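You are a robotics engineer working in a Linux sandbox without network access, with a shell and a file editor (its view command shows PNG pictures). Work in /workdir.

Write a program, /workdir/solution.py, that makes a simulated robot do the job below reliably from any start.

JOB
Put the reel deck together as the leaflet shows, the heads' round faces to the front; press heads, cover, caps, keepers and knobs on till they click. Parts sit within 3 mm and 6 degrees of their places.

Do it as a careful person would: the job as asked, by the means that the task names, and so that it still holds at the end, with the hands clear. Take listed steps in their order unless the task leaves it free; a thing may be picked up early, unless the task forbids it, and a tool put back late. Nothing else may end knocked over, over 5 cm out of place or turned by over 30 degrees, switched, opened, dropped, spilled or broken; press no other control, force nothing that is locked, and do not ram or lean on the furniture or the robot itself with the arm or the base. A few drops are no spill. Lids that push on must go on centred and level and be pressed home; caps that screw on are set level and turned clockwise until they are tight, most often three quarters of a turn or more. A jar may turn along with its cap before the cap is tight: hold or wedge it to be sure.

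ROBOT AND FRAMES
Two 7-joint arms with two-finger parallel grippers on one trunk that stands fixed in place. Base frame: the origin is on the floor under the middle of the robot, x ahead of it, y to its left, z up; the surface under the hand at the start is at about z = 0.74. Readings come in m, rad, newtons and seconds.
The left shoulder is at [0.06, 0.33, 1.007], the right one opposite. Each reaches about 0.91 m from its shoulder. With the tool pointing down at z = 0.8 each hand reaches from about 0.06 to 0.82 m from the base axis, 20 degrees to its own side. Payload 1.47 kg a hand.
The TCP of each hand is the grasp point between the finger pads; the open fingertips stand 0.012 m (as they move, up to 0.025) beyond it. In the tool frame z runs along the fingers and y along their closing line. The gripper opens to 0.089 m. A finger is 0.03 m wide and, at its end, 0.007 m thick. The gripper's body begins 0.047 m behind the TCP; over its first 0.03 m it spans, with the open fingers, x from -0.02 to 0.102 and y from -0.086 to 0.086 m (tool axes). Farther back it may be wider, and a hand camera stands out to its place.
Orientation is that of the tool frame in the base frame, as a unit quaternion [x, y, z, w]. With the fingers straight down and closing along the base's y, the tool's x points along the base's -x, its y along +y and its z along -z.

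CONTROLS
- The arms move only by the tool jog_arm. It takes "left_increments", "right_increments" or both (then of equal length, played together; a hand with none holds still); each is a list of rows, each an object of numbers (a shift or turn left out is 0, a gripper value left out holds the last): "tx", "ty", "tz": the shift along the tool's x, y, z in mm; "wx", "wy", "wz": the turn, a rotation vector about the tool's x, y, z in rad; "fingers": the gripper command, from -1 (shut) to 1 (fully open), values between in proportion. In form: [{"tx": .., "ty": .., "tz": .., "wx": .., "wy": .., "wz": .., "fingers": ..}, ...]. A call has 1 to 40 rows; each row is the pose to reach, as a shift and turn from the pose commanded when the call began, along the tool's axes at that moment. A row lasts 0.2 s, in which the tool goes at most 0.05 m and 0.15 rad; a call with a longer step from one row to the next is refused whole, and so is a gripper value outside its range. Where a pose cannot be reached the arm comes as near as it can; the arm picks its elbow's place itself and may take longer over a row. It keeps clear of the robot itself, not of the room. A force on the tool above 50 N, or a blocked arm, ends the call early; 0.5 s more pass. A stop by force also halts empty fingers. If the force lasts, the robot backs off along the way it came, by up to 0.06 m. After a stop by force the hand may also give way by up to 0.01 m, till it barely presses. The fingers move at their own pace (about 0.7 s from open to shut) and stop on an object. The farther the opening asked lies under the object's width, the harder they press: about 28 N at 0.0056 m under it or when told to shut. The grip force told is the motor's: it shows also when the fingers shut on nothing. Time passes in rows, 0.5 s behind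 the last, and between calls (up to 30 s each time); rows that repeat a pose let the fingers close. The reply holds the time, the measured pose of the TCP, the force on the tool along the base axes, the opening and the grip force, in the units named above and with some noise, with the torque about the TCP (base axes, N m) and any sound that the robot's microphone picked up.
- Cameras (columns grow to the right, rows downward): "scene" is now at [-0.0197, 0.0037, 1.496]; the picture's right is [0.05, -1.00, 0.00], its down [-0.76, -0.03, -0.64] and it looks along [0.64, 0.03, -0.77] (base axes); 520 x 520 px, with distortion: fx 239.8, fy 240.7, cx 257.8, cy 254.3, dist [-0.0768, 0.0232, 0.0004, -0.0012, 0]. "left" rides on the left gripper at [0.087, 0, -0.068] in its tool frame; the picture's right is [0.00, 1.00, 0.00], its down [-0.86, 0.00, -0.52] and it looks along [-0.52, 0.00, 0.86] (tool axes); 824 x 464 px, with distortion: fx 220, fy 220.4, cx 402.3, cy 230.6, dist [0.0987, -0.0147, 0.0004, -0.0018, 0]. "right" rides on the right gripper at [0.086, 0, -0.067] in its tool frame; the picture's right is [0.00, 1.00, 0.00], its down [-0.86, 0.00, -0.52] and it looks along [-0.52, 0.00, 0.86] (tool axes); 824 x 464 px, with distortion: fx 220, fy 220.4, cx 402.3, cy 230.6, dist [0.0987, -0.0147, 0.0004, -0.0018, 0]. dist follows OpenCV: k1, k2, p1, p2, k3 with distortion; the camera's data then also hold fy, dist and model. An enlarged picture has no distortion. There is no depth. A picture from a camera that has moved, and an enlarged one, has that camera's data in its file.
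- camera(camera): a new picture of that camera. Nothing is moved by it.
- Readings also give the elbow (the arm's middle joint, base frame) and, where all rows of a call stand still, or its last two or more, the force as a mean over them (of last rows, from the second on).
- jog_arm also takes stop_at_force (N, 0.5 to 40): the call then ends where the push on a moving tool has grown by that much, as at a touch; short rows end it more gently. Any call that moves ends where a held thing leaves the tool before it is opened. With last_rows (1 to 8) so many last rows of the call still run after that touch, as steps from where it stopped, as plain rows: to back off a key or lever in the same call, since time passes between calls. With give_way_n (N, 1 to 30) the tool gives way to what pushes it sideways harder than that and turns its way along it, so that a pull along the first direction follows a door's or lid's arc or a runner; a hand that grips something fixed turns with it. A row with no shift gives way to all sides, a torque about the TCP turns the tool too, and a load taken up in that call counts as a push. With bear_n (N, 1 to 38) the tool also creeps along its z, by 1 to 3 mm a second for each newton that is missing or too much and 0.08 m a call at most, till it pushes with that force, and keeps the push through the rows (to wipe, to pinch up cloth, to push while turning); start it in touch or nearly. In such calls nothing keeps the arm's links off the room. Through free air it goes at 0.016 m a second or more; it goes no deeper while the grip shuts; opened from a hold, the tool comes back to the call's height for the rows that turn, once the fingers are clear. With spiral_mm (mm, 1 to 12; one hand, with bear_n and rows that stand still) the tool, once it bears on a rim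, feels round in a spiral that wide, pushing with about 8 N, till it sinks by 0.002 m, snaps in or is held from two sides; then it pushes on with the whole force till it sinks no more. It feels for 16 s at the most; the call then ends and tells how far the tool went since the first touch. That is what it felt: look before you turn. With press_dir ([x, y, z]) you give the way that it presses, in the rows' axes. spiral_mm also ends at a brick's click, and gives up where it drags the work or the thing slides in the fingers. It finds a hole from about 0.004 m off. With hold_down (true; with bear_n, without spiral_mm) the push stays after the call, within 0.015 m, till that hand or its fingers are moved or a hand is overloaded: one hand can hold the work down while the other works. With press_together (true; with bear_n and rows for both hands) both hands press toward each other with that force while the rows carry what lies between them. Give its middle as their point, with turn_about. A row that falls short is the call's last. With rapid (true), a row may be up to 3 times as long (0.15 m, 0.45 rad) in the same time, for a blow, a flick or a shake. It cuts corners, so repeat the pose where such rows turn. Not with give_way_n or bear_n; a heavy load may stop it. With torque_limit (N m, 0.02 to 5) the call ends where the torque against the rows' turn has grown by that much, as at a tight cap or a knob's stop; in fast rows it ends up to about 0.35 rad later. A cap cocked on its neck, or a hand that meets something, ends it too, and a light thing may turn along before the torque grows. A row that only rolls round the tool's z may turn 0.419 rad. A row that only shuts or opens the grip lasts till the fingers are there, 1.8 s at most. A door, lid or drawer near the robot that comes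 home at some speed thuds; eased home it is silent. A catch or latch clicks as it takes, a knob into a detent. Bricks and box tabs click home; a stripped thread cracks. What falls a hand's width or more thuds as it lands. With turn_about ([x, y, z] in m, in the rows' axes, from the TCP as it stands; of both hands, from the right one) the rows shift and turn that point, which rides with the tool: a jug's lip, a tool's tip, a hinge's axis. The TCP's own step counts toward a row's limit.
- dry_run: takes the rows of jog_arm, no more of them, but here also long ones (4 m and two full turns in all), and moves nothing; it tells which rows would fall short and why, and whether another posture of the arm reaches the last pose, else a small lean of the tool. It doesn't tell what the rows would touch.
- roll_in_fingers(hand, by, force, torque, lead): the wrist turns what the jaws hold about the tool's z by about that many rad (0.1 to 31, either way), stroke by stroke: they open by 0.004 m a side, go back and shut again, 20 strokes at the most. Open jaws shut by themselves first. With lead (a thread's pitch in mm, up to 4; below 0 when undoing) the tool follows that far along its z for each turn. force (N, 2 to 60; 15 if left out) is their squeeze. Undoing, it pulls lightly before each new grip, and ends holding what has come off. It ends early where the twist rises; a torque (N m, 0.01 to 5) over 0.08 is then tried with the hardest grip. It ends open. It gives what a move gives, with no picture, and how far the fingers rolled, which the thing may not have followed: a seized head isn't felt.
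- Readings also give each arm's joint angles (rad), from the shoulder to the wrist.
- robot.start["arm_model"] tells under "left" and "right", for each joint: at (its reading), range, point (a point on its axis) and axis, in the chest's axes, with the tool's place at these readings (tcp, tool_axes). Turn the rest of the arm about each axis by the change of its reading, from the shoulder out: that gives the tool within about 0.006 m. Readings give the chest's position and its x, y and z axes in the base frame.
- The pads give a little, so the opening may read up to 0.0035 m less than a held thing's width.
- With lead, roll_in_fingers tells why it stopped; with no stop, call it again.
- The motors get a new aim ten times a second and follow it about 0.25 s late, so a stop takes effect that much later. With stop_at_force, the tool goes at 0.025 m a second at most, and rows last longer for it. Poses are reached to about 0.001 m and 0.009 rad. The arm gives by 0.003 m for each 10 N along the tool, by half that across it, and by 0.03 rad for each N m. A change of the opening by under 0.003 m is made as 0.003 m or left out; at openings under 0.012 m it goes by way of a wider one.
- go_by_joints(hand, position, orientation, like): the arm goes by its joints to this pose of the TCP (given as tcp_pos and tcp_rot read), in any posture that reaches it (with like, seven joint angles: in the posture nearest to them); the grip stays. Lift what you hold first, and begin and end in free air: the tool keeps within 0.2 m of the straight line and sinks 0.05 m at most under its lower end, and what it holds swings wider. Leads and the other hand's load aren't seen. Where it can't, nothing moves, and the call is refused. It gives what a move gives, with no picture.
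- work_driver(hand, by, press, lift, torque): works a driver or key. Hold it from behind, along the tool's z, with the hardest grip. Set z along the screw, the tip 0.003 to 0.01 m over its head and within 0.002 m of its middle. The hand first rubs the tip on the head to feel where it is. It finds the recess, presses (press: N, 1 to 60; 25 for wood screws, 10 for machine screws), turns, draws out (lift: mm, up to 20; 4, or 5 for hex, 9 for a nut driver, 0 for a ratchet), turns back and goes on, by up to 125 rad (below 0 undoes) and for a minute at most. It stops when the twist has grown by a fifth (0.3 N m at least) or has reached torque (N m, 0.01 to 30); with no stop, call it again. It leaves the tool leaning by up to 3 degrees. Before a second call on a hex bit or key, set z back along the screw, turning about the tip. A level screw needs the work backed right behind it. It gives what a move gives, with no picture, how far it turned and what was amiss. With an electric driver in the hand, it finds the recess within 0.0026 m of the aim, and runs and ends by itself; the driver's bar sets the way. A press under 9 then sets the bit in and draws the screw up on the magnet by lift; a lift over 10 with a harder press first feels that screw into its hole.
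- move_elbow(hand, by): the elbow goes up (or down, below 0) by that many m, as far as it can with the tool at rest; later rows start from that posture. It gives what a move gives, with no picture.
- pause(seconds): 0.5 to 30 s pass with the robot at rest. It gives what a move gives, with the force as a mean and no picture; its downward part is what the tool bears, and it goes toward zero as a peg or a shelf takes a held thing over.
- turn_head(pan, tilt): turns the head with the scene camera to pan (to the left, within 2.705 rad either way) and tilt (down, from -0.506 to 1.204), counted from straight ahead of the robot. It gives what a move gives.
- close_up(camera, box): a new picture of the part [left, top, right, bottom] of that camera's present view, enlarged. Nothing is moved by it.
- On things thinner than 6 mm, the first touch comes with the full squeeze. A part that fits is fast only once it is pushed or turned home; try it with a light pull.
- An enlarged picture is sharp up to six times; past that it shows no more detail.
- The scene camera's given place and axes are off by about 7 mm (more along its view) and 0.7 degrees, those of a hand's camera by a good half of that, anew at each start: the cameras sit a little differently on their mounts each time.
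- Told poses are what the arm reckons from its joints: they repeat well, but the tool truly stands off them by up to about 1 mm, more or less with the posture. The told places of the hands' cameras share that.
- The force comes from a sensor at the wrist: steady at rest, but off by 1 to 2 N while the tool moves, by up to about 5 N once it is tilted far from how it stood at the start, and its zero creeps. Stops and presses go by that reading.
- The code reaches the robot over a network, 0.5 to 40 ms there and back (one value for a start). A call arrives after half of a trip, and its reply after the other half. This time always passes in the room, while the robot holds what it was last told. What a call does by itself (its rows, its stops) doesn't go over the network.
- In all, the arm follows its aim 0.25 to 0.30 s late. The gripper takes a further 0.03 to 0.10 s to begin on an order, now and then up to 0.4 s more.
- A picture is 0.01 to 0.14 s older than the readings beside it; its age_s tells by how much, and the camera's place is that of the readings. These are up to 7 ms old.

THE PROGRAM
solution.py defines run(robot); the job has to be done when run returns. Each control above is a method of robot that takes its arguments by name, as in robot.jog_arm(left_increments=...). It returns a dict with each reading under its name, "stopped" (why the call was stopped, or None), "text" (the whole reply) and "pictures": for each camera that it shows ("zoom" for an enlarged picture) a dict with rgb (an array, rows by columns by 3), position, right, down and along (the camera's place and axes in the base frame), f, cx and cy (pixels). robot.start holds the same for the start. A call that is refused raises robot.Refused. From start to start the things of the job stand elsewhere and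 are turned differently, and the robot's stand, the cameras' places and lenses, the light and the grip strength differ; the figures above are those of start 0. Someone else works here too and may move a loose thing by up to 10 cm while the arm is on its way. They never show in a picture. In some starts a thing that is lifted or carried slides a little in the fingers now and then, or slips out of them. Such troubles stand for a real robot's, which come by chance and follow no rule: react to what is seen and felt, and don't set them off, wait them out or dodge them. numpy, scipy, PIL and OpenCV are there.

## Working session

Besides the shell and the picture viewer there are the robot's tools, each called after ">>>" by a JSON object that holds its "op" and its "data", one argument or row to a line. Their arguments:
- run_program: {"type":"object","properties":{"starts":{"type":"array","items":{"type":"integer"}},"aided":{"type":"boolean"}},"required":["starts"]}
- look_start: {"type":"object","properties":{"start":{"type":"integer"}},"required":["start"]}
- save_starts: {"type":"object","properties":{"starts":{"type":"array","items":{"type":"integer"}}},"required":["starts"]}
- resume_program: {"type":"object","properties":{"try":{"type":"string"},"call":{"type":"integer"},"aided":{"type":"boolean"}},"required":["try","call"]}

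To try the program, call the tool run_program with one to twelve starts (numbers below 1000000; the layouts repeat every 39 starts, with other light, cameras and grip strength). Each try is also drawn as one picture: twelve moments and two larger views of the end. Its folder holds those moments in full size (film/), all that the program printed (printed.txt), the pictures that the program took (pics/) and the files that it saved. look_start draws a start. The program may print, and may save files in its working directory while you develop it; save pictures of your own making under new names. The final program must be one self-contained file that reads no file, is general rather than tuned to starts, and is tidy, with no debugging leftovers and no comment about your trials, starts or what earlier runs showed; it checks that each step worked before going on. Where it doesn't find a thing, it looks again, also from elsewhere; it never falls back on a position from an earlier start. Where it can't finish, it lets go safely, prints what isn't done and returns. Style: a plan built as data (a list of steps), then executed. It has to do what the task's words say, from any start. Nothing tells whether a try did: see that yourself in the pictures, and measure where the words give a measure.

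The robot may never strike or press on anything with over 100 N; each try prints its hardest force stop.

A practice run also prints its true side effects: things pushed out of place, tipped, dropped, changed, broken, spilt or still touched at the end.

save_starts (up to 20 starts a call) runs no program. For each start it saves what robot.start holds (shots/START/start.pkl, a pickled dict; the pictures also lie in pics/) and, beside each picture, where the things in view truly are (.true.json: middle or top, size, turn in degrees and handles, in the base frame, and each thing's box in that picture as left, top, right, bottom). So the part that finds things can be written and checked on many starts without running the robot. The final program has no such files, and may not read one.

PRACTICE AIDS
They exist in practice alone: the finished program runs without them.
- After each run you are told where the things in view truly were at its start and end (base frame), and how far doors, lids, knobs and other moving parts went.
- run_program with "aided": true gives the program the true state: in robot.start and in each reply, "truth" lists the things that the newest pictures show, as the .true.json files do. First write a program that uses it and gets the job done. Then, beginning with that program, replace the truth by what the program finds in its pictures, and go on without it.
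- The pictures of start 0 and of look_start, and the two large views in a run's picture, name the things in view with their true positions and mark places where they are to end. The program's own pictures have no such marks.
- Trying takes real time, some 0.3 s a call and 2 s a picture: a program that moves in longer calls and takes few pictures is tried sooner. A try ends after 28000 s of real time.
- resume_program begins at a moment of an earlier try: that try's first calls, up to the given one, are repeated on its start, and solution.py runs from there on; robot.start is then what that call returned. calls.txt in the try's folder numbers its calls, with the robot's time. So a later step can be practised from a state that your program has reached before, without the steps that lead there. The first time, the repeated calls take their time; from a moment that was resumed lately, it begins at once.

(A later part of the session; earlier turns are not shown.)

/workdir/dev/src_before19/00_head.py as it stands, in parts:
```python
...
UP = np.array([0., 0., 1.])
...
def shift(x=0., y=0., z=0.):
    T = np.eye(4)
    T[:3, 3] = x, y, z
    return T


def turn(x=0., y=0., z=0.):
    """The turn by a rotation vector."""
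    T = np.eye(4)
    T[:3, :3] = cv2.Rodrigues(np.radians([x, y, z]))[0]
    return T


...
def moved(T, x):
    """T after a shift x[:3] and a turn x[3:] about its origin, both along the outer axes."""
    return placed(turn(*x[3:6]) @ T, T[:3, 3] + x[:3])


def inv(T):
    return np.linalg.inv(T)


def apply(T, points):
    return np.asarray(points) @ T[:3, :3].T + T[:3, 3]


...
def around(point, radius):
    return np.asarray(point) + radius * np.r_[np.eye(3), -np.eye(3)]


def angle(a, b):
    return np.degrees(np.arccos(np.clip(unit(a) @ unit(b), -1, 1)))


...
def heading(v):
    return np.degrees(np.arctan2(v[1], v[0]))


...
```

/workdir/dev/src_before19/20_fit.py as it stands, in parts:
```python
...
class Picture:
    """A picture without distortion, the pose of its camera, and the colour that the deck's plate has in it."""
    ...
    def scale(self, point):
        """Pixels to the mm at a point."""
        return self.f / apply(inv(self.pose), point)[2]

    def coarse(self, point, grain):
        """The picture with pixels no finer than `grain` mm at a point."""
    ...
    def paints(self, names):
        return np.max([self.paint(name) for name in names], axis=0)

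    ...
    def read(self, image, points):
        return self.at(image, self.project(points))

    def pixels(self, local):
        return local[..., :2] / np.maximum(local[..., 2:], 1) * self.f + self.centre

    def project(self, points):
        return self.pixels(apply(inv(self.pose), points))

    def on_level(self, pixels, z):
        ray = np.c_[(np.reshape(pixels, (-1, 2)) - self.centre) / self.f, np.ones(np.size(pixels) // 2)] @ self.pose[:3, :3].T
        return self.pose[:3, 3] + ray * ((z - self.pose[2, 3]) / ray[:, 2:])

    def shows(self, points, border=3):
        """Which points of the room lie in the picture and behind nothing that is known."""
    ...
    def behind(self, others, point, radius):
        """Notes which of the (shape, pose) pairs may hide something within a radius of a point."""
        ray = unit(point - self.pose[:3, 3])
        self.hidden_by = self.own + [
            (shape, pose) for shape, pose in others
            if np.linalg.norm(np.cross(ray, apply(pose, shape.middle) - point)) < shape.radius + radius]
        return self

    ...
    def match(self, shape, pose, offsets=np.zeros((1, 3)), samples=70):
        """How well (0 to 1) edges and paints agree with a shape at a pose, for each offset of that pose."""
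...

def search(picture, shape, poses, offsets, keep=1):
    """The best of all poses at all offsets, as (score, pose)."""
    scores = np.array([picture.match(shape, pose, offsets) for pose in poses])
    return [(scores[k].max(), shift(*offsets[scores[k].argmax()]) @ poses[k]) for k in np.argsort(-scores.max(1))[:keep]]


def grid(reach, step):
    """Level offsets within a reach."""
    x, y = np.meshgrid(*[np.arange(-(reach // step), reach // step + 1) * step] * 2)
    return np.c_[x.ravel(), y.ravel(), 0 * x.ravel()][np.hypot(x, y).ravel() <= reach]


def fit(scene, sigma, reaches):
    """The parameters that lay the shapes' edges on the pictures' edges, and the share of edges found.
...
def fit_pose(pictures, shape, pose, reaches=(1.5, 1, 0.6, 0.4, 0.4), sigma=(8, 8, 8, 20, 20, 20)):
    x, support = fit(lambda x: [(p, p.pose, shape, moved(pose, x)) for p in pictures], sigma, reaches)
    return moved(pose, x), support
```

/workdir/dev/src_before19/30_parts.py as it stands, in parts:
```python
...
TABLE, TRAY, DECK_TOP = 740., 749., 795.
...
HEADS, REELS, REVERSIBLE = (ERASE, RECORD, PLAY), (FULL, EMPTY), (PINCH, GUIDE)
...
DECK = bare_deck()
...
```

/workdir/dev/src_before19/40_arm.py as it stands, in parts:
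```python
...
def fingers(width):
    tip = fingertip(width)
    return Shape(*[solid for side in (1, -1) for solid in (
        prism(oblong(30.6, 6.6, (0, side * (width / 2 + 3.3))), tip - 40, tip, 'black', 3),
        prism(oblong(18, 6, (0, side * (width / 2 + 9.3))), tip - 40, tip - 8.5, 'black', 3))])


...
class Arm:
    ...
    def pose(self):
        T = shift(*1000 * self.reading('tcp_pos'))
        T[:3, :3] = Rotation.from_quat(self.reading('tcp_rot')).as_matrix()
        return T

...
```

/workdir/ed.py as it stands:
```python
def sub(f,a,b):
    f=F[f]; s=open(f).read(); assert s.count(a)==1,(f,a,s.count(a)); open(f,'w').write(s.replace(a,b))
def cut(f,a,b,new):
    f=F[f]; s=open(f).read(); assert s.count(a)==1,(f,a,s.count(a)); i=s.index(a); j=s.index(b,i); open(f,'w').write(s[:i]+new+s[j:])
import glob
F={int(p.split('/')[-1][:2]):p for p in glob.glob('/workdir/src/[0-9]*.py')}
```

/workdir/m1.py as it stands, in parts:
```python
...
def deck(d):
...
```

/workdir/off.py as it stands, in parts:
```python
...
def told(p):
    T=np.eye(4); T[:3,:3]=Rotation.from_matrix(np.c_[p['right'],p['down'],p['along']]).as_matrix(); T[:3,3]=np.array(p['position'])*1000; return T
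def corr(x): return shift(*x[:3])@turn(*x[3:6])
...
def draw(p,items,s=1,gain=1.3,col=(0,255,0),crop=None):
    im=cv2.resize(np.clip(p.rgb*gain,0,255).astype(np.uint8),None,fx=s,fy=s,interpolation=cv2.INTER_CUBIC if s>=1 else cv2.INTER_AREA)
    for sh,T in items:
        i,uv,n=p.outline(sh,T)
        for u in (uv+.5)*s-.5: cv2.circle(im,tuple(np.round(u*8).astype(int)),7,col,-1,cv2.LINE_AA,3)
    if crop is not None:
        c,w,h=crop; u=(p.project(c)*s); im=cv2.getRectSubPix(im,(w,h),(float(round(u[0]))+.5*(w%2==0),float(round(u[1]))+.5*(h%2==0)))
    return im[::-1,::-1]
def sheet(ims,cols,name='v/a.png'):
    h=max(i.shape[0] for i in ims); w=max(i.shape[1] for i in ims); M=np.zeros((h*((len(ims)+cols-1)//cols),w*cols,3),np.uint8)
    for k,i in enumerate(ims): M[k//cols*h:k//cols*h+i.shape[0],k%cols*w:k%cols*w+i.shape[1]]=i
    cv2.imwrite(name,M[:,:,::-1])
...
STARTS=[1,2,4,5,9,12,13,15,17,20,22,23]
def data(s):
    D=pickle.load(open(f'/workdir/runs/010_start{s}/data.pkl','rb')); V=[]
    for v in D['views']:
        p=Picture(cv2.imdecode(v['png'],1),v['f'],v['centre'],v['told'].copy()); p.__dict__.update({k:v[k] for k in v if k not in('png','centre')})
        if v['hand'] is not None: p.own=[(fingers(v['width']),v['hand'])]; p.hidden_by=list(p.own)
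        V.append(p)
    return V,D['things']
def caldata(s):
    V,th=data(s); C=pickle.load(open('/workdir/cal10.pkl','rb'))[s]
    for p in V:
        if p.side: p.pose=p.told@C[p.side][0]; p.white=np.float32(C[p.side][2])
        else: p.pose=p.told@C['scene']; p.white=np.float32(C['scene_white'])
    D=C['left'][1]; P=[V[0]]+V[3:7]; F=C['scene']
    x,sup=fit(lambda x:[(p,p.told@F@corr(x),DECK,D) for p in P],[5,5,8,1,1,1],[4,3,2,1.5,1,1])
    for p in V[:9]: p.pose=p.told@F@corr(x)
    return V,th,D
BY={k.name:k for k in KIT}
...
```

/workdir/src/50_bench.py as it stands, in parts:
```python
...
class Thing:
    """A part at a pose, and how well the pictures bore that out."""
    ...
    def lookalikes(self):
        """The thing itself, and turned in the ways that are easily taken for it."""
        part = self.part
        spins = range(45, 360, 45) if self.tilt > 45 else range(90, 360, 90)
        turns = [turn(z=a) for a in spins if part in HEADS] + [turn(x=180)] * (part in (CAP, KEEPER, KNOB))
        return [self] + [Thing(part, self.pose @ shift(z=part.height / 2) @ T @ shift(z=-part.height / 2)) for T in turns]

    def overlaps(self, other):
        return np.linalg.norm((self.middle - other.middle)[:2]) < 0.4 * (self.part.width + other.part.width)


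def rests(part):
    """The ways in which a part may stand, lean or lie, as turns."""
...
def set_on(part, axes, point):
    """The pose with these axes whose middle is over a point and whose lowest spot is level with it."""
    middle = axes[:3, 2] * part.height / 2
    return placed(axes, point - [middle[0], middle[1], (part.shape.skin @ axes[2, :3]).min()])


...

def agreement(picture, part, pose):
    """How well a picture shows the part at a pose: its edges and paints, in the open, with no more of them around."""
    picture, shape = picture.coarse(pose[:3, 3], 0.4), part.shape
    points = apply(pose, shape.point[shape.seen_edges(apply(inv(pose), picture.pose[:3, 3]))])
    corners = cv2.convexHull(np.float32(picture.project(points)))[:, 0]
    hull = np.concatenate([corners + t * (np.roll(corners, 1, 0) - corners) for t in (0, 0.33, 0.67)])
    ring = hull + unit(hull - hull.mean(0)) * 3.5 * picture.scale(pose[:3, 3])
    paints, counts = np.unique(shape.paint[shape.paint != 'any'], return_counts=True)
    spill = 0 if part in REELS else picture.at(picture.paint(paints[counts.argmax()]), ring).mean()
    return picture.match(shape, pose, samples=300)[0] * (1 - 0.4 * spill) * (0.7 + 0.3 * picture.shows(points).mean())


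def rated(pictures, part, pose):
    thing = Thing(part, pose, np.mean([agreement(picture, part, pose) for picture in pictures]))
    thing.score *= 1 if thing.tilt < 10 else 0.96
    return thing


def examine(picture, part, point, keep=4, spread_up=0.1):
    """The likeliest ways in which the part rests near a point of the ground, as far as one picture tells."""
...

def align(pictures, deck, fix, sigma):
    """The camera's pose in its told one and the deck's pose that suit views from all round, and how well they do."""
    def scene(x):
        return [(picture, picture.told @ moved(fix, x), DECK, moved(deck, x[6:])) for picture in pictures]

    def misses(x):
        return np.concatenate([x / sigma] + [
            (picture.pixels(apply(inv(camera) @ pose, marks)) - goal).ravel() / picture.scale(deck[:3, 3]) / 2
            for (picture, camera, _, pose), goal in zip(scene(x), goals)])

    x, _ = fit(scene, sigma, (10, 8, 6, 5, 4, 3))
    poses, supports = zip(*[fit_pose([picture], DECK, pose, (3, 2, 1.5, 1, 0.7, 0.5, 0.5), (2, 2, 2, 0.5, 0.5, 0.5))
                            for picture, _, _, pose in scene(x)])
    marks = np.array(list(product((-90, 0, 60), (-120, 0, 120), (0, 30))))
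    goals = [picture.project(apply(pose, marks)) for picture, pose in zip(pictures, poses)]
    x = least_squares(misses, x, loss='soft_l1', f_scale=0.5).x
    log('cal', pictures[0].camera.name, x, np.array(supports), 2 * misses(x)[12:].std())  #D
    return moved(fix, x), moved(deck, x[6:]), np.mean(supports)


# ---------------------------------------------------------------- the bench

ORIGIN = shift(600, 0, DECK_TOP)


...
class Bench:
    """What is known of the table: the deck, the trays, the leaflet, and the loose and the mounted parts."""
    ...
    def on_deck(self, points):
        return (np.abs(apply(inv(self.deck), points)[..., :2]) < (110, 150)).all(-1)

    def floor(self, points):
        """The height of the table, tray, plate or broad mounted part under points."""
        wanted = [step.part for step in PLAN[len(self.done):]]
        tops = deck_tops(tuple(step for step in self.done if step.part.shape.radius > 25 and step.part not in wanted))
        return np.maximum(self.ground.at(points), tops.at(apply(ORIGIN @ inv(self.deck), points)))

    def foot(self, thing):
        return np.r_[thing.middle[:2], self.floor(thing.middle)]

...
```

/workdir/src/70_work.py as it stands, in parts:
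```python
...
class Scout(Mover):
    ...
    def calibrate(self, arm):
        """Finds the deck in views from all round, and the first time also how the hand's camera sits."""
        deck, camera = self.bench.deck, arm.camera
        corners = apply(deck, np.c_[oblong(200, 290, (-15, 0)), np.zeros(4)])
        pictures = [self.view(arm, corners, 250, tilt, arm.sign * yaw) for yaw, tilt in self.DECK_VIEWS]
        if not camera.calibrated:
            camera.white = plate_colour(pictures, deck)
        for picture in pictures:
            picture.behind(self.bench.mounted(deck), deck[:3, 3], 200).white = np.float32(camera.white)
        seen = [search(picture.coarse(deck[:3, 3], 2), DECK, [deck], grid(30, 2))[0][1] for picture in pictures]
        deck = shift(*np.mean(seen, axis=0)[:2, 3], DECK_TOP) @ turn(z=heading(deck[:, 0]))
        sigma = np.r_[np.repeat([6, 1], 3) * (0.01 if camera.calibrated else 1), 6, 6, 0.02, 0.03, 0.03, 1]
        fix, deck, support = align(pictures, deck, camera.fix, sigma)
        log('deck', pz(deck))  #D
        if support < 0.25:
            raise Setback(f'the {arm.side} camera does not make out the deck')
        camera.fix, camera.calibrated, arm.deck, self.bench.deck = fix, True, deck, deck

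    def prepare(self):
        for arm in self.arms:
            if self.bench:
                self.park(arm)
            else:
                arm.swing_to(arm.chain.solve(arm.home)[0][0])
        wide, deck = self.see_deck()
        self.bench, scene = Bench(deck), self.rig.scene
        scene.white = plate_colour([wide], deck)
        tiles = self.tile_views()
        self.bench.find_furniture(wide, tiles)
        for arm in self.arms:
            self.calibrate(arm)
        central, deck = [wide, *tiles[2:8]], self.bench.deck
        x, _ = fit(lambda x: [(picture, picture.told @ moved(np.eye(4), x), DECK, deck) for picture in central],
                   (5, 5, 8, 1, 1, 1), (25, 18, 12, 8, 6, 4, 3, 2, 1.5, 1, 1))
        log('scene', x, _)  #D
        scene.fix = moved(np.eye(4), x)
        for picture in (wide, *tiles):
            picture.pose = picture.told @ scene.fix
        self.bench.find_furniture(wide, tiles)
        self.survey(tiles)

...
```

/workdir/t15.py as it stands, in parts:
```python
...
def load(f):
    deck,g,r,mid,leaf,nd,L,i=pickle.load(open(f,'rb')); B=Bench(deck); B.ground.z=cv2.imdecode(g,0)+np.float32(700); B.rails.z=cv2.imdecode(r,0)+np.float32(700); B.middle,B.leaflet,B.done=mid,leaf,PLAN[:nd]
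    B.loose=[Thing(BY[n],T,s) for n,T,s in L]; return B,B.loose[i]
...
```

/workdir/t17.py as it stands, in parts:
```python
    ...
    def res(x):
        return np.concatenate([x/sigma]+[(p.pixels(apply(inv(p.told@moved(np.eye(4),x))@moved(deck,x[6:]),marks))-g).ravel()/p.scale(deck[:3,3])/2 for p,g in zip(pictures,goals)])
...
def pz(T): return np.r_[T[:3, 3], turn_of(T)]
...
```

```bash
cd /workdir && cat > e21.py <<'EOF'
exec(open('ed.py').read())
cut(50,'def align(pictures, deck, fix, sigma):','# ---------------------------------------------------------------- the bench','''def align(pictures, deck, fix, sigma):
    """The camera's pose in its told one and the deck's pose that suit all the views, and how well they do."""
    def misses(x):
        views = [picture.pixels(apply(inv(picture.told @ moved(fix, x)) @ moved(deck, x[6:]), marks))
                 for picture in pictures]
        return np.r_[x / sigma, ((np.array(views) - goals) / scales[:, None, None]).ravel() / 2]

    x, marks = np.zeros(12), np.array(list(product((-90, 0, 60), (-120, 0, 120), (0, 30))))
    scales, turns = np.array([picture.scale(deck[:3, 3]) for picture in pictures]), (-2, 0, 2)
    poses = [search(picture.coarse(deck[:3, 3], 2), DECK, [deck @ turn(z=a) for a in turns], grid(64, 2))[0][1]
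             for picture in pictures]
    for reach in (7, 4, 2):
        reaches, play = np.geomspace(reach, 0.5, 8), np.repeat([reach, reach / 4], 3)
        poses, supports = zip(*[fit_pose([picture], DECK, pose, reaches, play) for picture, pose in zip(pictures, poses)])
        goals = [picture.project(apply(pose, marks)) for picture, pose in zip(pictures, poses)]
        x = least_squares(misses, x, loss='soft_l1', f_scale=0.5).x
        for picture in pictures:
            picture.pose = picture.told @ moved(fix, x)
        poses = [moved(deck, x[6:])] * len(pictures)
    log('cal', pictures[0].camera.name, x, np.array(supports), 2 * misses(x)[12:].std())  #D
    return moved(fix, x), moved(deck, x[6:]), np.mean(supports)


''')
cut(70,"        seen = [search(picture.coarse(deck[:3, 3], 2), DECK","        fix, deck, support = align(",'''        deck = shift(*deck[:2, 3], DECK_TOP) @ turn(z=heading(deck[:, 0]))
        sigma = np.r_[np.repeat([6, 1], 3) * (0.01 if camera.calibrated else 1), 20, 20, 0.02, 0.03, 0.03, 2]
''')
cut(70,"        x, _ = fit(lambda x: [(picture, picture.told @ moved(np.eye(4), x), DECK, deck)","        for picture in (wide, *tiles):",'''        sigma = (7, 7, 10, 1, 1, 1)
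        fix, _, _ = align([wide], deck, scene.fix, np.r_[sigma, [0.01] * 6])
        x, _ = fit(lambda x: [(picture, picture.told @ moved(fix, x), DECK, deck) for picture in central],
                   sigma, (3, 2, 1.5, 1, 1))
        log('scene', pz(moved(fix, x)), _)  #D
        scene.fix = moved(fix, x)
''')
EOF
python e21.py && cat > t27.py <<'EOF'
exec(open('off.py').read())
import time,types
def log(*a): pass
rng=np.random.default_rng(int(sys.argv[1])); C=pickle.load(open('cal10.pkl','rb'))
for s in STARTS[int(sys.argv[1])%2::2]:
    V,th,D=caldata(s); line=[]; t0=time.time()
    for side in ('left','right'):
        P=[v for v in V if v.tag=='cal' and v.side==side]; true=[p.pose.copy() for p in P]
        for rep in range(2):
            e=corr(rng.normal(size=6)*[4,4,6,.4,.4,.4]*1.8); d0=moved(D,np.r_[rng.normal(size=2)*15,0,0,0,rng.normal()*1.2])
            d0=shift(*d0[:2,3],DECK_TOP)@turn(z=heading(d0[:,0]))
            for p,T in zip(P,true): p.told=p.pose=T@inv(e); p.camera=types.SimpleNamespace(name=side)
            fix,d,sup=align(P,d0,np.eye(4),np.r_[np.repeat([6,1],3),20,20,.02,.03,.03,2])
            pt=np.array([0,0,150.]); line.append('%.2f/%.1f/%.1f'%(sup,np.linalg.norm(apply(fix,pt)-apply(e,pt)),np.linalg.norm((d-C[s][side][1])[:2,3])))
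    P=[V[0]]+V[3:7]; true=[p.pose.copy() for p in P]; line.append('|')
    for rep in range(3):
        e=corr(rng.normal(size=6)*[7,7,12,.7,.7,.7]*1.5)
        for p,T in zip(P,true): p.told=p.pose=T@inv(e); p.camera=types.SimpleNamespace(name='s')
        sg=(7,7,10,1,1,1); fix,_,s0=align(P[:1],D,np.eye(4),np.r_[sg,[.01]*6])
        x,sup=fit(lambda x:[(p,p.told@moved(fix,x),DECK,D) for p in P],sg,(3,2,1.5,1,1))
        pts=np.array([(450,450,750),(450,-450,750),(800,450,750),(800,-450,750.)]); a=P[0].project(pts); P[0].pose=true[0]
        line.append('%.2f,%.2f/%.1f'%(s0,sup,np.abs(P[0].on_level(a,750)-pts).max()))
    print(s,*line,'%.0fs'%(time.time()-t0),flush=True)
EOF
python t27.py 0 > v/o1.txt 2>&1 & python t27.py 1 > v/o2.txt 2>&1; wait; cat v/o1.txt v/o2.txt
```

```text
1 0.47/0.7/0.1 0.47/0.7/0.1 0.56/0.2/0.0 0.56/0.1/0.0 | 0.31,0.52/0.2 0.31,0.52/0.1 0.20,0.52/0.6 8s
4 0.55/1.1/0.1 0.55/1.1/0.1 0.21/7.2/1.4 0.58/0.2/0.1 | 0.30,0.52/0.3 0.30,0.52/0.4 0.30,0.52/0.4 8s
9 0.54/0.8/0.1 0.54/0.8/0.1 0.52/0.0/0.0 0.52/0.0/0.0 | 0.15,0.43/2.7 0.33,0.49/0.1 0.33,0.49/0.1 7s
13 0.19/9.7/2.3 0.50/0.5/0.3 0.57/1.4/0.3 0.57/1.5/0.2 | 0.31,0.51/0.1 0.31,0.51/0.2 0.31,0.51/0.2 7s
17 0.56/1.2/0.2 0.56/1.2/0.2 0.38/2.3/0.6 0.50/0.3/0.0 | 0.34,0.52/6.4 0.34,0.52/6.2 0.34,0.52/6.4 7s
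22 0.47/0.9/0.2 0.47/1.0/0.3 0.37/3.1/0.6 0.50/0.6/0.1 | 0.33,0.50/0.3 0.33,0.50/0.1 0.33,0.50/0.5 7s
2 0.58/0.2/0.1 0.58/0.2/0.1 0.52/0.4/0.1 0.52/0.4/0.0 | 0.31,0.51/0.2 0.31,0.51/0.2 0.30,0.51/0.2 8s
5 0.57/1.2/0.2 0.56/1.2/0.2 0.46/0.3/0.1 0.46/0.4/0.1 | 0.31,0.49/0.1 0.26,0.49/0.0 0.31,0.49/0.2 8s
12 0.50/0.9/0.2 0.50/1.0/0.2 0.54/0.1/0.1 0.54/0.2/0.1 | 0.33,0.53/0.1 0.33,0.53/0.2 0.17,0.23/15.0 7s
15 0.57/0.7/0.2 0.57/0.7/0.2 0.55/0.6/0.1 0.55/0.7/0.1 | 0.32,0.52/0.2 0.08,0.17/45.0 0.32,0.52/0.2 7s
20 0.55/0.4/0.1 0.55/0.5/0.1 0.54/0.4/0.1 0.56/0.3/0.0 | 0.34,0.50/0.1 0.34,0.50/0.2 0.34,0.50/0.1 8s
23 0.10/17.3/4.7 0.51/0.9/0.2 0.53/0.3/0.0 0.53/0.3/0.0 | 0.28,0.49/0.1 0.28,0.49/0.3 0.28,0.49/0.5 7s
```

```bash
cd /workdir && cat > e22.py <<'EOF'
exec(open('ed.py').read())
cut(50,"    scales, turns = np.array(","    for reach in (7, 4, 2):",'''    scales = np.array([picture.scale(deck[:3, 3]) for picture in pictures])
    poses = [seek_deck(picture, deck) for picture in pictures]
''')
sub(50,"    for reach in (7, 4, 2):","    for reach in (4, 4, 3, 2):")
sub(50,"loss='soft_l1', f_scale=0.5).x","loss='cauchy' if x.any() else 'soft_l1').x")
sub(50,"def align(pictures, deck, fix, sigma):",'''def seek_deck(picture, deck):
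    """Where a picture shows the deck that was expected near a pose."""
    ray = deck[:3, 3] - picture.pose[:3, 3]
    poses = [shift(*farther * ray) @ deck @ turn(z=a) for farther in np.linspace(-0.1, 0.1, 11) for a in (-2, 0, 2)]
    return search(picture.coarse(deck[:3, 3], 2), DECK, poses, grid(60, 2), samples=150)[0][1]


def align(pictures, deck, fix, sigma):''')
sub(20,"def search(picture, shape, poses, offsets, keep=1):","def search(picture, shape, poses, offsets, keep=1, samples=70):")
sub(20,"picture.match(shape, pose, offsets) for pose in poses","picture.match(shape, pose, offsets, samples) for pose in poses")
EOF
python e22.py; python t27.py 0 > v/o1.txt 2>&1 & python t27.py 1 > v/o2.txt 2>&1; wait; cat v/o1.txt v/o2.txt
```

```text
1 0.47/0.7/0.1 0.47/0.7/0.1 0.56/0.2/0.0 0.56/0.1/0.0 | 0.31,0.52/0.2 0.31,0.52/0.2 0.31,0.52/0.2 42s
4 0.55/1.1/0.1 0.55/1.1/0.1 0.58/0.1/0.1 0.58/0.2/0.1 | 0.30,0.52/0.3 0.30,0.52/0.4 0.30,0.52/0.4 42s
9 0.54/0.8/0.1 0.54/0.8/0.1 0.52/0.0/0.0 0.52/0.0/0.0 | 0.33,0.49/0.2 0.33,0.49/0.1 0.33,0.49/0.1 40s
13 0.50/0.6/0.3 0.50/0.5/0.3 0.57/1.5/0.3 0.57/1.5/0.2 | 0.31,0.51/0.1 0.31,0.51/0.2 0.31,0.51/0.1 40s
17 0.56/1.2/0.2 0.56/1.2/0.2 0.50/0.4/0.0 0.50/0.3/0.0 | 0.34,0.52/6.4 0.34,0.52/6.1 0.34,0.52/6.3 38s
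22 0.47/0.9/0.2 0.47/1.0/0.3 0.50/0.7/0.1 0.50/0.6/0.1 | 0.33,0.50/0.3 0.33,0.50/0.1 0.33,0.50/0.5 37s
2 0.58/0.2/0.1 0.58/0.2/0.1 0.52/0.4/0.1 0.52/0.4/0.0 | 0.31,0.51/0.2 0.31,0.51/0.2 0.30,0.51/0.2 41s
5 0.57/1.2/0.2 0.56/1.2/0.2 0.46/0.3/0.1 0.46/0.4/0.1 | 0.31,0.49/0.1 0.31,0.49/0.1 0.31,0.49/0.2 42s
12 0.50/0.9/0.2 0.50/1.0/0.2 0.54/0.1/0.0 0.54/0.2/0.1 | 0.33,0.53/0.1 0.33,0.53/0.2 0.33,0.53/0.2 40s
15 0.57/0.7/0.2 0.57/0.7/0.2 0.55/0.6/0.1 0.55/0.6/0.1 | 0.32,0.52/0.2 0.32,0.52/0.1 0.32,0.52/0.2 39s
20 0.55/0.4/0.1 0.55/0.5/0.1 0.56/0.3/0.0 0.56/0.3/0.0 | 0.34,0.50/0.1 0.34,0.50/0.2 0.34,0.50/0.1 38s
23 0.51/0.9/0.2 0.51/0.9/0.2 0.53/0.3/0.0 0.53/0.3/0.0 | 0.28,0.49/0.1 0.28,0.49/0.3 0.28,0.49/0.5 36s
```

```bash
cd /workdir && cat > od.py <<'EOF'
exec(open('off.py').read())
import time
def log(*a): pass
def ondeck(run):
    D=pickle.load(open(f'runs/{run}/data.pkl','rb')); B=Bench(D['deck']); B.ground.z=cv2.imdecode(D['ground'],0)+np.float32(700); B.middle,B.leaflet=D['middle'],D['leaflet']; V=[]
    for v in D['views']:
        p=Picture(cv2.imdecode(v['png'],1),v['f'],v['centre'],v['pose'],v['white']); p.tag,p.cam=v['tag'],v['cam']
        if v['hand'] is not None: p.hand=v['hand']; p.own=[(fingers(40),v['hand'])]; p.hidden_by=list(p.own)
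        V.append(p)
    T=[(BY[t['name']],np.array(t['centre'])*1000,t['tilt']) for t in D['things'] if t['name'] in BY]
    return B,V,T
EOF
python - <<'EOF'
exec(open('od.py').read())
B,V,T=ondeck('020_start40')
print([v.tag for v in V][21:]); print([(p.name,c.round(),t) for p,c,t in T if B.on_deck(c)])
sheet([draw(v,[],.8,1.1) for v in V if v.tag=='comb']+[draw(v,[],.8,1.1) for v in V if v.tag=='tiles'][4:6],2)
EOF
grep -A22 "^survey" runs/020_start40/log.txt | tail -22 | cut -c1-80
```

```text
['tiles', 'tiles', 'tiles', 'tiles', 'tiles', 'tiles', 'tiles', 'tiles', 'tiles', 'tiles', 'comb', 'comb', 'comb', 'comb', 'near reel platter', 'near reel platter', 'near erase head', 'near erase head', 'near black knob', 'near black knob', 'near reel keeper', 'near reel keeper', 'near pinch roller', 'near pinch roller', 'near guide roller', 'near guide roller', 'near roller cap', 'near roller cap', 'near guide roller', 'near guide roller', 'near roller cap', 'near roller cap']
[('guide roller', array([702., 211., 802.]), 0), ('reel platter', array([604., -10., 801.]), 0), ('guide roller', array([674., 114., 802.]), 0), ('pinch roller', array([589., 111., 802.]), 0), ('reel keeper', array([527.,  89., 804.]), 0), ('black knob', array([645.,  57., 805.]), 180), ('roller cap', array([637., 155., 801.]), 180), ('roller cap', array([623., 228., 801.]), 0), ('erase head', array([685.,  -7., 809.]), 0)]
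      reel platter 0.89 t0 [813. 347. 746.] 
      empty reel 0.80 t0 [ 650. -266.  760.] 
      head cover 0.77 t1 [ 458. -282.  760.] 
      full reel 0.75 t0 [650. 464. 760.] 
      reel platter 0.47 t174 [ 609. -267.  755.] 
      reel keeper 0.79 t2 [495. 445. 758.] 
      pinch roller 0.77 t0 [589. 110. 802.] 
      black knob 0.77 t147 [501. 550. 753.] 
      roller cap 0.74 t0 [440. 324. 755.] 
      play head 0.70 t1 [ 531. -187.  763.] 
      reel keeper 0.68 t1 [527.  88. 804.] 
      record head 0.59 t2 [ 532. -126.  763.] 
      roller cap 0.52 t92 [ 868. -137.  747.] 
      guide roller 0.51 t89 [ 792. -131.  751.] 
      roller cap 0.50 t92 [ 842. -135.  747.] 
      guide roller 0.43 t87 [672. -41. 806.] 
      erase head 0.42 t91 [509. 252. 804.]
   #218 349.1 go_ l  [514.8, 178.9, 926.4] F [0.2, -0.3, 0.2] w42.0 q [0.4, -0.1
   #219 350.5 jog l  [514.8, 179.0, 926.5] F [0.0, -0.2, 0.2] w42.0 q [0.4, -0.1
   #220 pic left
   #221 352.1 jog l  [637.8, 170.9, 933.9] F [0.2, -0.1, 0.7] w42.0 q [0.3, 0.3,
   #222 353.0 jog l  [637.5, 170.7, 933.9] F [-0.1, 0.0, 0.1] w42.0 q [0.3, 0.3,
```

View /workdir/v/a.png

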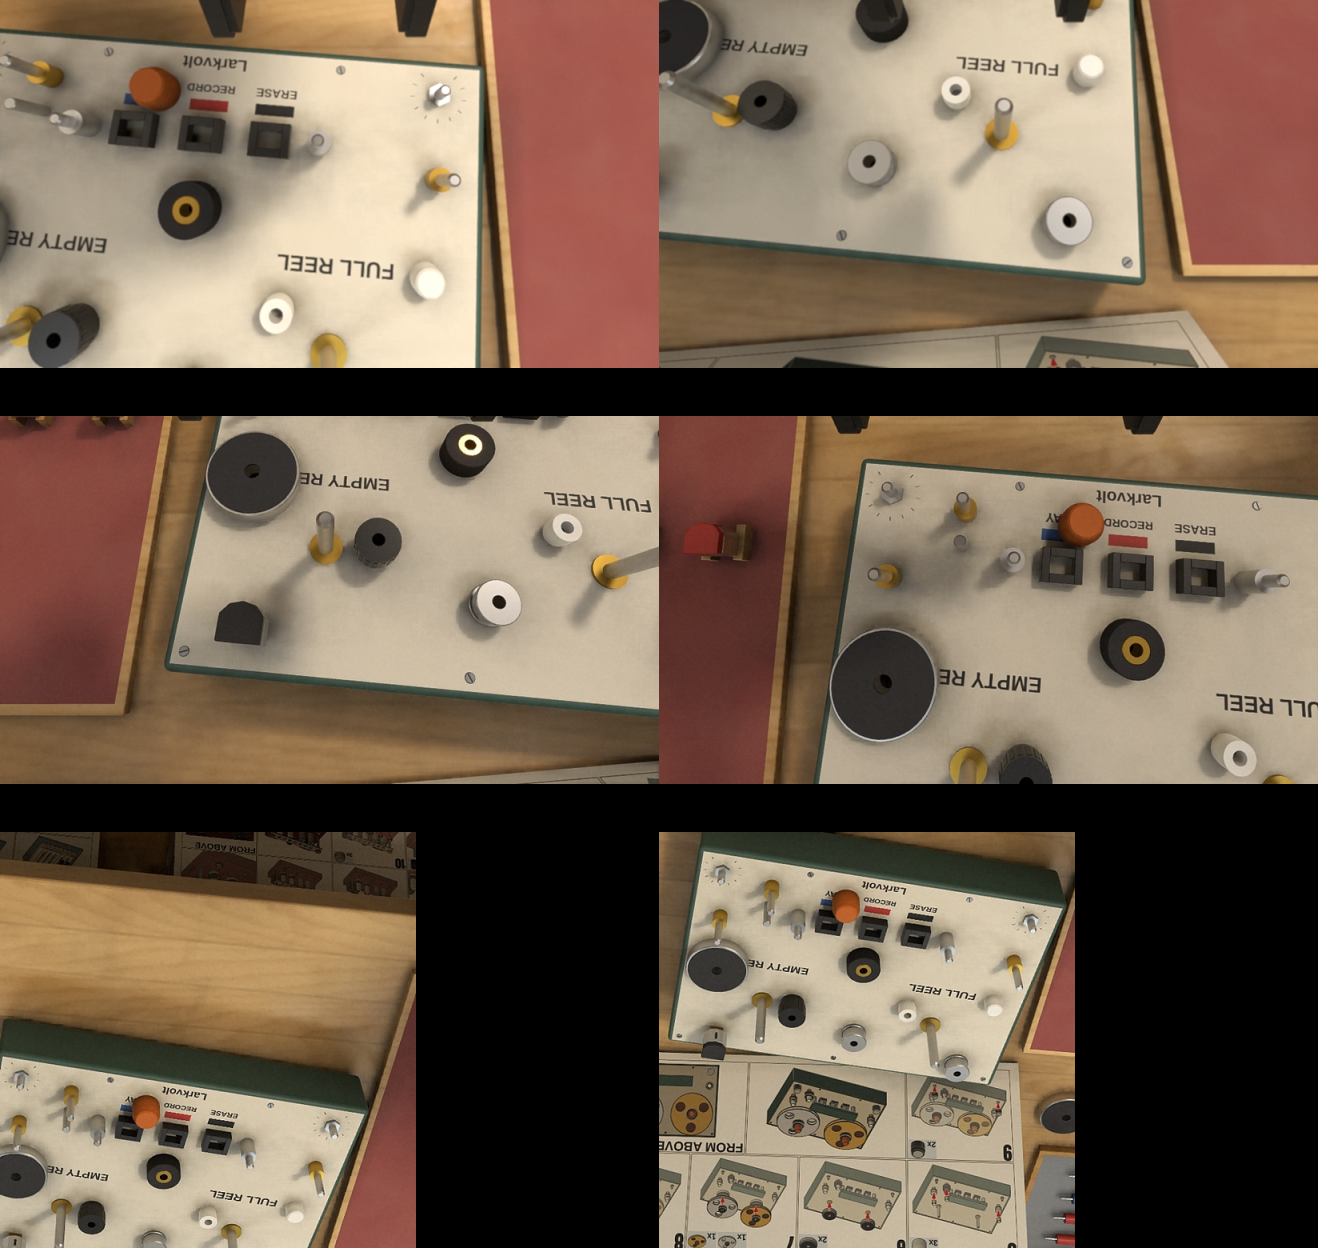

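```bash
cd /workdir && cat > t28.py <<'EOF'
exec(open('od.py').read())
def traces(self, picture, part, centre, radius):
    rough, known, found = picture.coarse(centre, 1.2), self.known(), []
    for patch in centre + grid(radius, 36):
        points = patch + grid(26, 2)
        points[:, 2] = self.floor(points)
        rough.behind(known, patch, 60)
        points = points[self.on_deck(points) & rough.shows(points + UP * part.height / 2)]
        rough.hidden_by = []
        if len(points):
            middle = points.mean(0)
            poses = [set_on(part, axes, middle) for axes in rests(part)[::STEP(part)]]
            found += search(rough, part.shape, poses, points - middle, samples=40)
    found.sort(key=lambda f:-f[0])
    return [(s,self.foot(Thing(part, pose))) for s, pose in found[:8]]
STEP=lambda part: 3 if part in HEADS else 1
B,V,T=ondeck('020_start40'); C=[v for v in V if v.tag=='comb']
for part in [BY[n.replace('_',' ')] for n in sys.argv[1:]]:
    t0=time.time(); out=[]
    for v,(x,y) in zip(C,((-45, 70), (55, 70), (55, -70), (-45, -70))):
        c=apply(B.deck,(x,y,0)); line=[]
        for s,pt in traces(B,v,part,c,95):
            f=examine(v.behind(B.known(),pt,part.shape.radius),part,pt)[:1]
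            if f:
                f=f[0]; n=min(T,key=lambda t:np.linalg.norm(t[1]-f.middle)); e=np.linalg.norm(n[1]-f.middle)
                line.append('%.2f>%.2f/%d %s'%(s,f.score,f.tilt,(n[0].name.upper() if n[0] is part else n[0].name)[-5:]+'%.0f'%e if e<14 else apply(inv(B.deck),f.middle)[:2].round().astype(int).tolist()))
        print(part.name,*line,sep=' | ')
    print('%.0fs'%(time.time()-t0),flush=True)
EOF
python t28.py roller_cap guide_roller reel_platter > v/o1.txt 2>&1 & python t28.py erase_head black_knob > v/o2.txt 2>&1; wait; cat v/o1.txt v/o2.txt
```

```text
roller cap | 0.84>0.51/179 R CAP1 | 0.76>0.46/2 R CAP1 | 0.76>0.46/2 R CAP1 | 0.75>0.51/179 R CAP1 | 0.72>0.38/87 [-4, 10] | 0.70>0.56/91 [-95, -21] | 0.69>0.41/87 [-39, -6] | 0.68>0.42/91 [-3, 12]
roller cap | 0.82>0.51/179 R CAP1 | 0.81>0.51/179 R CAP1 | 0.75>0.42/1 R CAP1 | 0.74>0.42/1 R CAP1 | 0.71>0.51/90 [101, 113] | 0.69>0.57/90 [100, 136] | 0.67>0.31/31 oller2 | 0.67>0.48/89 [101, 111]
roller cap | 0.76>0.60/91 [101, -115] | 0.75>0.59/91 [101, -116] | 0.73>0.37/28 oller5 | 0.73>0.35/30 oller3 | 0.71>0.42/87 [-5, -92] | 0.69>0.42/88 [31, -64] | 0.69>0.42/88 [31, -64] | 0.67>0.40/92 [-24, -19]
roller cap | 0.74>0.47/90 [-39, -4] | 0.72>0.51/91 [-39, -3] | 0.72>0.49/86 [-96, -28] | 0.70>0.40/92 [-94, -36] | 0.70>0.39/94 [-81, -6] | 0.67>0.33/28 [-88, -128] | 0.67>0.25/90 [47, -31] | 0.67>0.31/90 [-51, -68]
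7s
guide roller | 0.77>0.48/87 [-95, -25] | 0.74>0.32/86 [0, 8] | 0.70>0.32/89 [-77, 38] | 0.69>0.37/88 [-41, 1] | 0.69>0.32/86 [0, 8] | 0.69>0.28/88 [-47, 53] | 0.68>0.41/88 [-65, 22] | 0.65>0.32/89 [-77, 38]
guide roller | 0.76>0.47/2 OLLER2 | 0.74>0.44/1 OLLER1 | 0.72>0.44/1 OLLER1 | 0.71>0.45/87 [102, 117] | 0.68>0.46/87 [102, 14] | 0.67>0.42/88 [102, 103] | 0.66>0.46/88 [102, -6] | 0.66>0.49/89 [102, 121]
guide roller | 0.80>0.56/88 [102, -112] | 0.80>0.56/88 [102, -112] | 0.80>0.48/2 OLLER1 | 0.77>0.48/2 OLLER1 | 0.67>0.33/86 [-5, -90] | 0.66>0.54/88 [102, -109] | 0.66>0.47/89 [102, -97] | 0.66>0.36/88 [-25, -19]
guide roller | 0.71>0.46/86 [-95, -31] | 0.71>0.35/86 [-86, -5] | 0.70>0.43/88 [-41, -3] | 0.69>0.43/89 [-41, -2] | 0.69>0.43/88 [-95, -31] | 0.67>0.43/88 [-41, -4] | 0.65>0.33/89 [-72, -52] | 0.64>0.38/86 [-21, -134]
8s
reel platter | 0.54>0.34/178 [-79, 119] | 0.53>0.29/178 [-79, 38] | 0.51>0.23/29 [-32, 4] | 0.51>0.29/177 [-79, 38] | 0.50>0.23/29 [-32, 4] | 0.50>0.26/178 [-14, 125] | 0.50>0.34/179 [-79, 119] | 0.49>0.19/179 [22, 84]
reel platter | 0.70>0.38/39 oller13 | 0.65>0.35/178 oller8 | 0.59>0.34/179 oller9 | 0.51>0.27/178 r cap11 | 0.50>0.26/179 [81, 74] | 0.49>0.22/177 [40, 41] | 0.48>0.31/177 oller8 | 0.48>0.26/179 [81, 74]
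reel platter | 0.87>0.57/2 ATTER1 | 0.86>0.57/2 ATTER1 | 0.66>0.57/2 ATTER1 | 0.57>0.27/178  head13 | 0.56>0.30/179 [81, -77] | 0.56>0.24/176 [36, -62] | 0.56>0.28/178  head14 | 0.56>0.24/176 [36, -62]
reel platter | 0.83>0.60/0 ATTER1 | 0.83>0.59/2 ATTER1 | 0.69>0.60/0 ATTER1 | 0.59>0.35/177 [-79, -119] | 0.56>0.35/177 [-79, -119] | 0.54>0.30/178 [-79, -70] | 0.52>0.33/178 [-58, -1] | 0.51>0.35/35 [51, -58]
5s
erase head | 0.84>0.44/1 [-57, 40] | 0.83>0.49/2 [-57, 7] | 0.83>0.49/2 [-57, 7] | 0.81>0.44/1 [-57, 40] | 0.79>0.45/2 oller13 | 0.54>0.47/0 [-115, 10] | 0.52>0.29/89 [-58, 57] | 0.51>0.33/91 [-44, 134]
erase head | 0.79>0.47/2 oller12 | 0.76>0.53/2 [-36, 110] | 0.57>0.36/87 [97, 41] | 0.55>0.37/88 [97, 104] | 0.53>0.34/87 [97, 45] | 0.51>0.23/175 oller8 | 0.51>0.31/89 [96, 132] | 0.49>0.34/87 [97, 10]
erase head | 0.86>0.53/3  HEAD2 | 0.83>0.42/1  knob8 | 0.81>0.42/1  knob8 | 0.75>0.43/1 [-4, -6] | 0.64>0.42/3 [11, -102] | 0.63>0.41/2  knob8 | 0.61>0.43/2 [13, -102] | 0.58>0.44/2 [24, -124]
erase head | 0.83>0.47/3  knob10 | 0.82>0.44/2 [-55, -10] | 0.79>0.49/1 [-57, -42] | 0.79>0.47/3  knob10 | 0.71>0.41/0 oller14 | 0.70>0.44/1 [-24, -10] | 0.66>0.45/2 [-4, -104] | 0.65>0.49/2 [-9, -112]
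20s
black knob | 0.83>0.68/93 [-56, 2] | 0.81>0.68/93 [-56, 2] | 0.81>0.57/150 [-62, 36] | 0.81>0.57/150 [-62, 36] | 0.74>0.54/149 oller6 | 0.52>0.40/91 [-56, 42] | 0.50>0.25/89 [-110, 11] | 0.49>0.33/146 [-60, 45]
black knob | 0.75>0.67/148 oller9 | 0.68>0.60/150 [-35, 108] | 0.48>0.37/0 oller11 | 0.47>0.37/29 oller8 | 0.47>0.35/30 r cap11 | 0.45>0.32/28 r cap10 | 0.45>0.32/28 r cap10 | 0.45>0.34/31 r cap11
black knob | 0.89>0.83/159  KNOB3 | 0.89>0.81/159  KNOB3 | 0.88>0.82/159  KNOB3 | 0.74>0.57/148 oller10 | 0.73>0.57/177  head6 | 0.69>0.57/177  head6 | 0.68>0.39/89 [4, -104] | 0.65>0.43/93 atter14
black knob | 0.81>0.67/89 [-57, -2] | 0.79>0.61/176  KNOB1 | 0.78>0.65/174 [-56, -40] | 0.75>0.58/147 oller6 | 0.73>0.62/176  KNOB2 | 0.70>0.65/176 [-56, -40] | 0.67>0.58/147 oller6 | 0.67>0.47/90 [15, -108]
7s
```

```bash
cd /workdir && cat > t29.py <<'EOF'
exec(open('t28.py').read().split("B,V,T=")[0])
import inspect
src=open('src/50_bench.py').read(); a=src.index('def agreement'); exec(src[a:src.index('def rated')].replace("spill = 0 if part in REELS else","spill = 0 if part in REELS or paints[counts.argmax()] in ('white','metal') else"))
def inside(shape,pose,points):
    p=apply(inv(pose),points); return ((shape.planes[...,:3]@p.T-shape.planes[...,3:]<-1).all(1)).any(0)
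B,V,T=ondeck('020_start40'); C=[v for v in V if v.tag=='comb']; N=[v for v in V if v.tag.startswith('near')]
for part in [BY[n.replace('_',' ')] for n in sys.argv[1:]]:
    t0=time.time(); F=[]
    for v,(x,y) in zip(C,((-45, 70), (55, 70), (55, -70), (-45, -70))):
        c=apply(B.deck,(x,y,0))
        for s,pt in traces(B,v,part,c,95):
            G=examine(v.behind(B.known(),pt,part.shape.radius),part,pt)
            if G and not any(G[0].overlaps(f[0]) and f[1] is v for f in F): F.append((G[0],v,G))
    R=[]
    for f,v,G in F:
        n=min(T,key=lambda t:np.linalg.norm(t[1]-f.middle)); e=np.linalg.norm(n[1]-f.middle)
        if e<20 and n[0] is not part: continue
        O=[w for w in C+N[::2] if w is not v and w.behind(B.known(),f.middle,20).shows(around(f.middle,10)).all()]
        O.sort(key=lambda w:abs(angle(w.pose[:3,3]-f.middle,v.pose[:3,3]-f.middle)-30))
        s1=fit_pose([v.behind(B.known(),f.middle,20)],part.shape,f.pose,(1,.6,.4,.4),(4,4,.1,12,12,12))[1]
        Q=[v]+O[:1]; res=[]
        for g in G[0].lookalikes()+G[1:]:
            P,s=fit_pose(Q,part.shape,g.pose,(3,2,1.5,1,.6,.4,.4),(4,4,5,12,12,12)); res.append((rated(Q,part,P),s))
        g,s=max(res,key=lambda r:r[0].score+.6*r[1]); hit=inside(DECK,B.deck,apply(f.pose,part.shape.skin)).mean()
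        R.append((f.score+.6*s1,'%.2f,%.2f/%d hit%.2f -> %d: %.2f,%.2f/%d z%.0f %s'%(f.score,s1,f.tilt,hit,len(Q),g.score,s,g.tilt,apply(g.pose,part.shape.skin)[:,2].min()-795,'TRUE t%d'%n[2] if e<5 else apply(inv(B.deck),f.middle)[:2].round().astype(int).tolist())))
    print(part.name,*[r[1] for r in sorted(R)[::-1][:11]],sep='\n   ',flush=True)
EOF
python t29.py roller_cap guide_roller > v/o1.txt 2>&1 & python t29.py erase_head black_knob > v/o2.txt 2>&1; wait; cat v/o1.txt v/o2.txt
```

```text
roller cap
   0.84,0.71/179 hit0.00 -> 1: 0.84,0.73/179 z1 TRUE t180
   0.84,0.69/179 hit0.00 -> 1: 0.84,0.70/179 z1 TRUE t180
   0.75,0.42/2 hit0.00 -> 1: 0.75,0.42/3 z-1 TRUE t0
   0.69,0.25/1 hit0.00 -> 1: 0.69,0.29/1 z-1 TRUE t0
   0.65,0.18/90 hit0.00 -> 1: 0.67,0.30/88 z0 [100, 136]
   0.61,0.16/90 hit0.00 -> 1: 0.59,0.22/88 z-0 [-39, -4]
   0.56,0.23/84 hit0.00 -> 1: 0.56,0.21/83 z0 [-11, -93]
   0.55,0.22/92 hit0.00 -> 1: 0.53,0.34/90 z-0 [-24, -19]
   0.51,0.19/94 hit0.00 -> 1: 0.46,0.38/80 z-1 [-81, -6]
   0.53,0.13/28 hit0.00 -> 1: 0.52,0.13/28 z0 [-88, -128]
   0.50,0.17/87 hit0.00 -> 1: 0.49,0.17/85 z-0 [-39, -6]
guide roller
   0.80,0.44/2 hit0.00 -> 1: 0.78,0.50/1 z-3 TRUE t0
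   0.78,0.34/2 hit0.00 -> 1: 0.79,0.44/6 z-3 TRUE t0
   0.73,0.34/1 hit0.00 -> 1: 0.72,0.39/5 z-3 TRUE t0
   0.59,0.15/87 hit0.00 -> 2: 0.42,0.10/85 z-2 [102, 117]
   0.55,0.20/88 hit0.00 -> 2: 0.51,0.15/88 z1 [-41, -4]
   0.54,0.17/88 hit0.00 -> 2: 0.34,0.09/87 z-1 [102, -6]
   0.53,0.17/87 hit0.00 -> 2: 0.29,0.09/88 z-0 [102, 14]
   0.50,0.15/87 hit0.00 -> 2: 0.46,0.15/89 z-3 [-78, 37]
   0.51,0.11/88 hit0.00 -> 2: 0.43,0.09/87 z-0 [-25, -19]
   0.49,0.14/87 hit0.00 -> 2: 0.34,0.08/89 z-0 [1, -91]
   0.48,0.12/88 hit0.00 -> 2: 0.46,0.10/89 z-1 [-41, 1]
erase head
   0.88,0.66/3 hit0.00 -> 2: 0.91,0.74/3 z-1 TRUE t0
   0.65,0.66/2 hit0.00 -> 2: 0.31,0.20/2 z1 [-36, 110]
   0.72,0.37/2 hit0.07 -> 1: 0.72,0.39/2 z-1 [-57, 7]
   0.70,0.31/2 hit0.06 -> 1: 0.69,0.41/2 z-1 [-55, -6]
   0.68,0.26/1 hit0.07 -> 1: 0.70,0.29/3 z-0 [-57, -42]
   0.66,0.27/2 hit0.09 -> 1: 0.71,0.32/2 z-0 [-57, 39]
   0.50,0.21/0 hit0.00 -> 2: 0.23,0.08/0 z-2 [-115, 10]
   0.44,0.29/87 hit0.00 -> 1: 0.44,0.30/87 z0 [97, 41]
   0.43,0.30/87 hit0.00 -> 1: 0.43,0.29/87 z0 [97, 10]
   0.42,0.25/89 hit0.12 -> 1: 0.45,0.25/86 z0 [-58, 57]
   0.40,0.17/91 hit0.07 -> 1: 0.45,0.26/95 z-2 [-44, 134]
black knob
   0.83,0.73/159 hit0.00 -> 2: 0.79,0.52/179 z-1 TRUE t180
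   0.61,0.48/176 hit0.00 -> 1: 0.60,0.52/150 z-0 TRUE t180
   0.68,0.32/93 hit0.11 -> 1: 0.68,0.32/93 z-1 [-56, 2]
   0.67,0.30/89 hit0.12 -> 1: 0.70,0.43/88 z-3 [-57, -2]
   0.65,0.26/174 hit0.08 -> 1: 0.64,0.27/174 z0 [-56, -40]
   0.57,0.23/150 hit0.14 -> 1: 0.57,0.25/151 z-1 [-62, 36]
   0.60,0.00/150 hit0.00 -> 2: 0.20,0.13/92 z-0 [-35, 108]
   0.25,0.21/89 hit0.00 -> 2: 0.20,0.19/89 z-1 [-110, 11]
```

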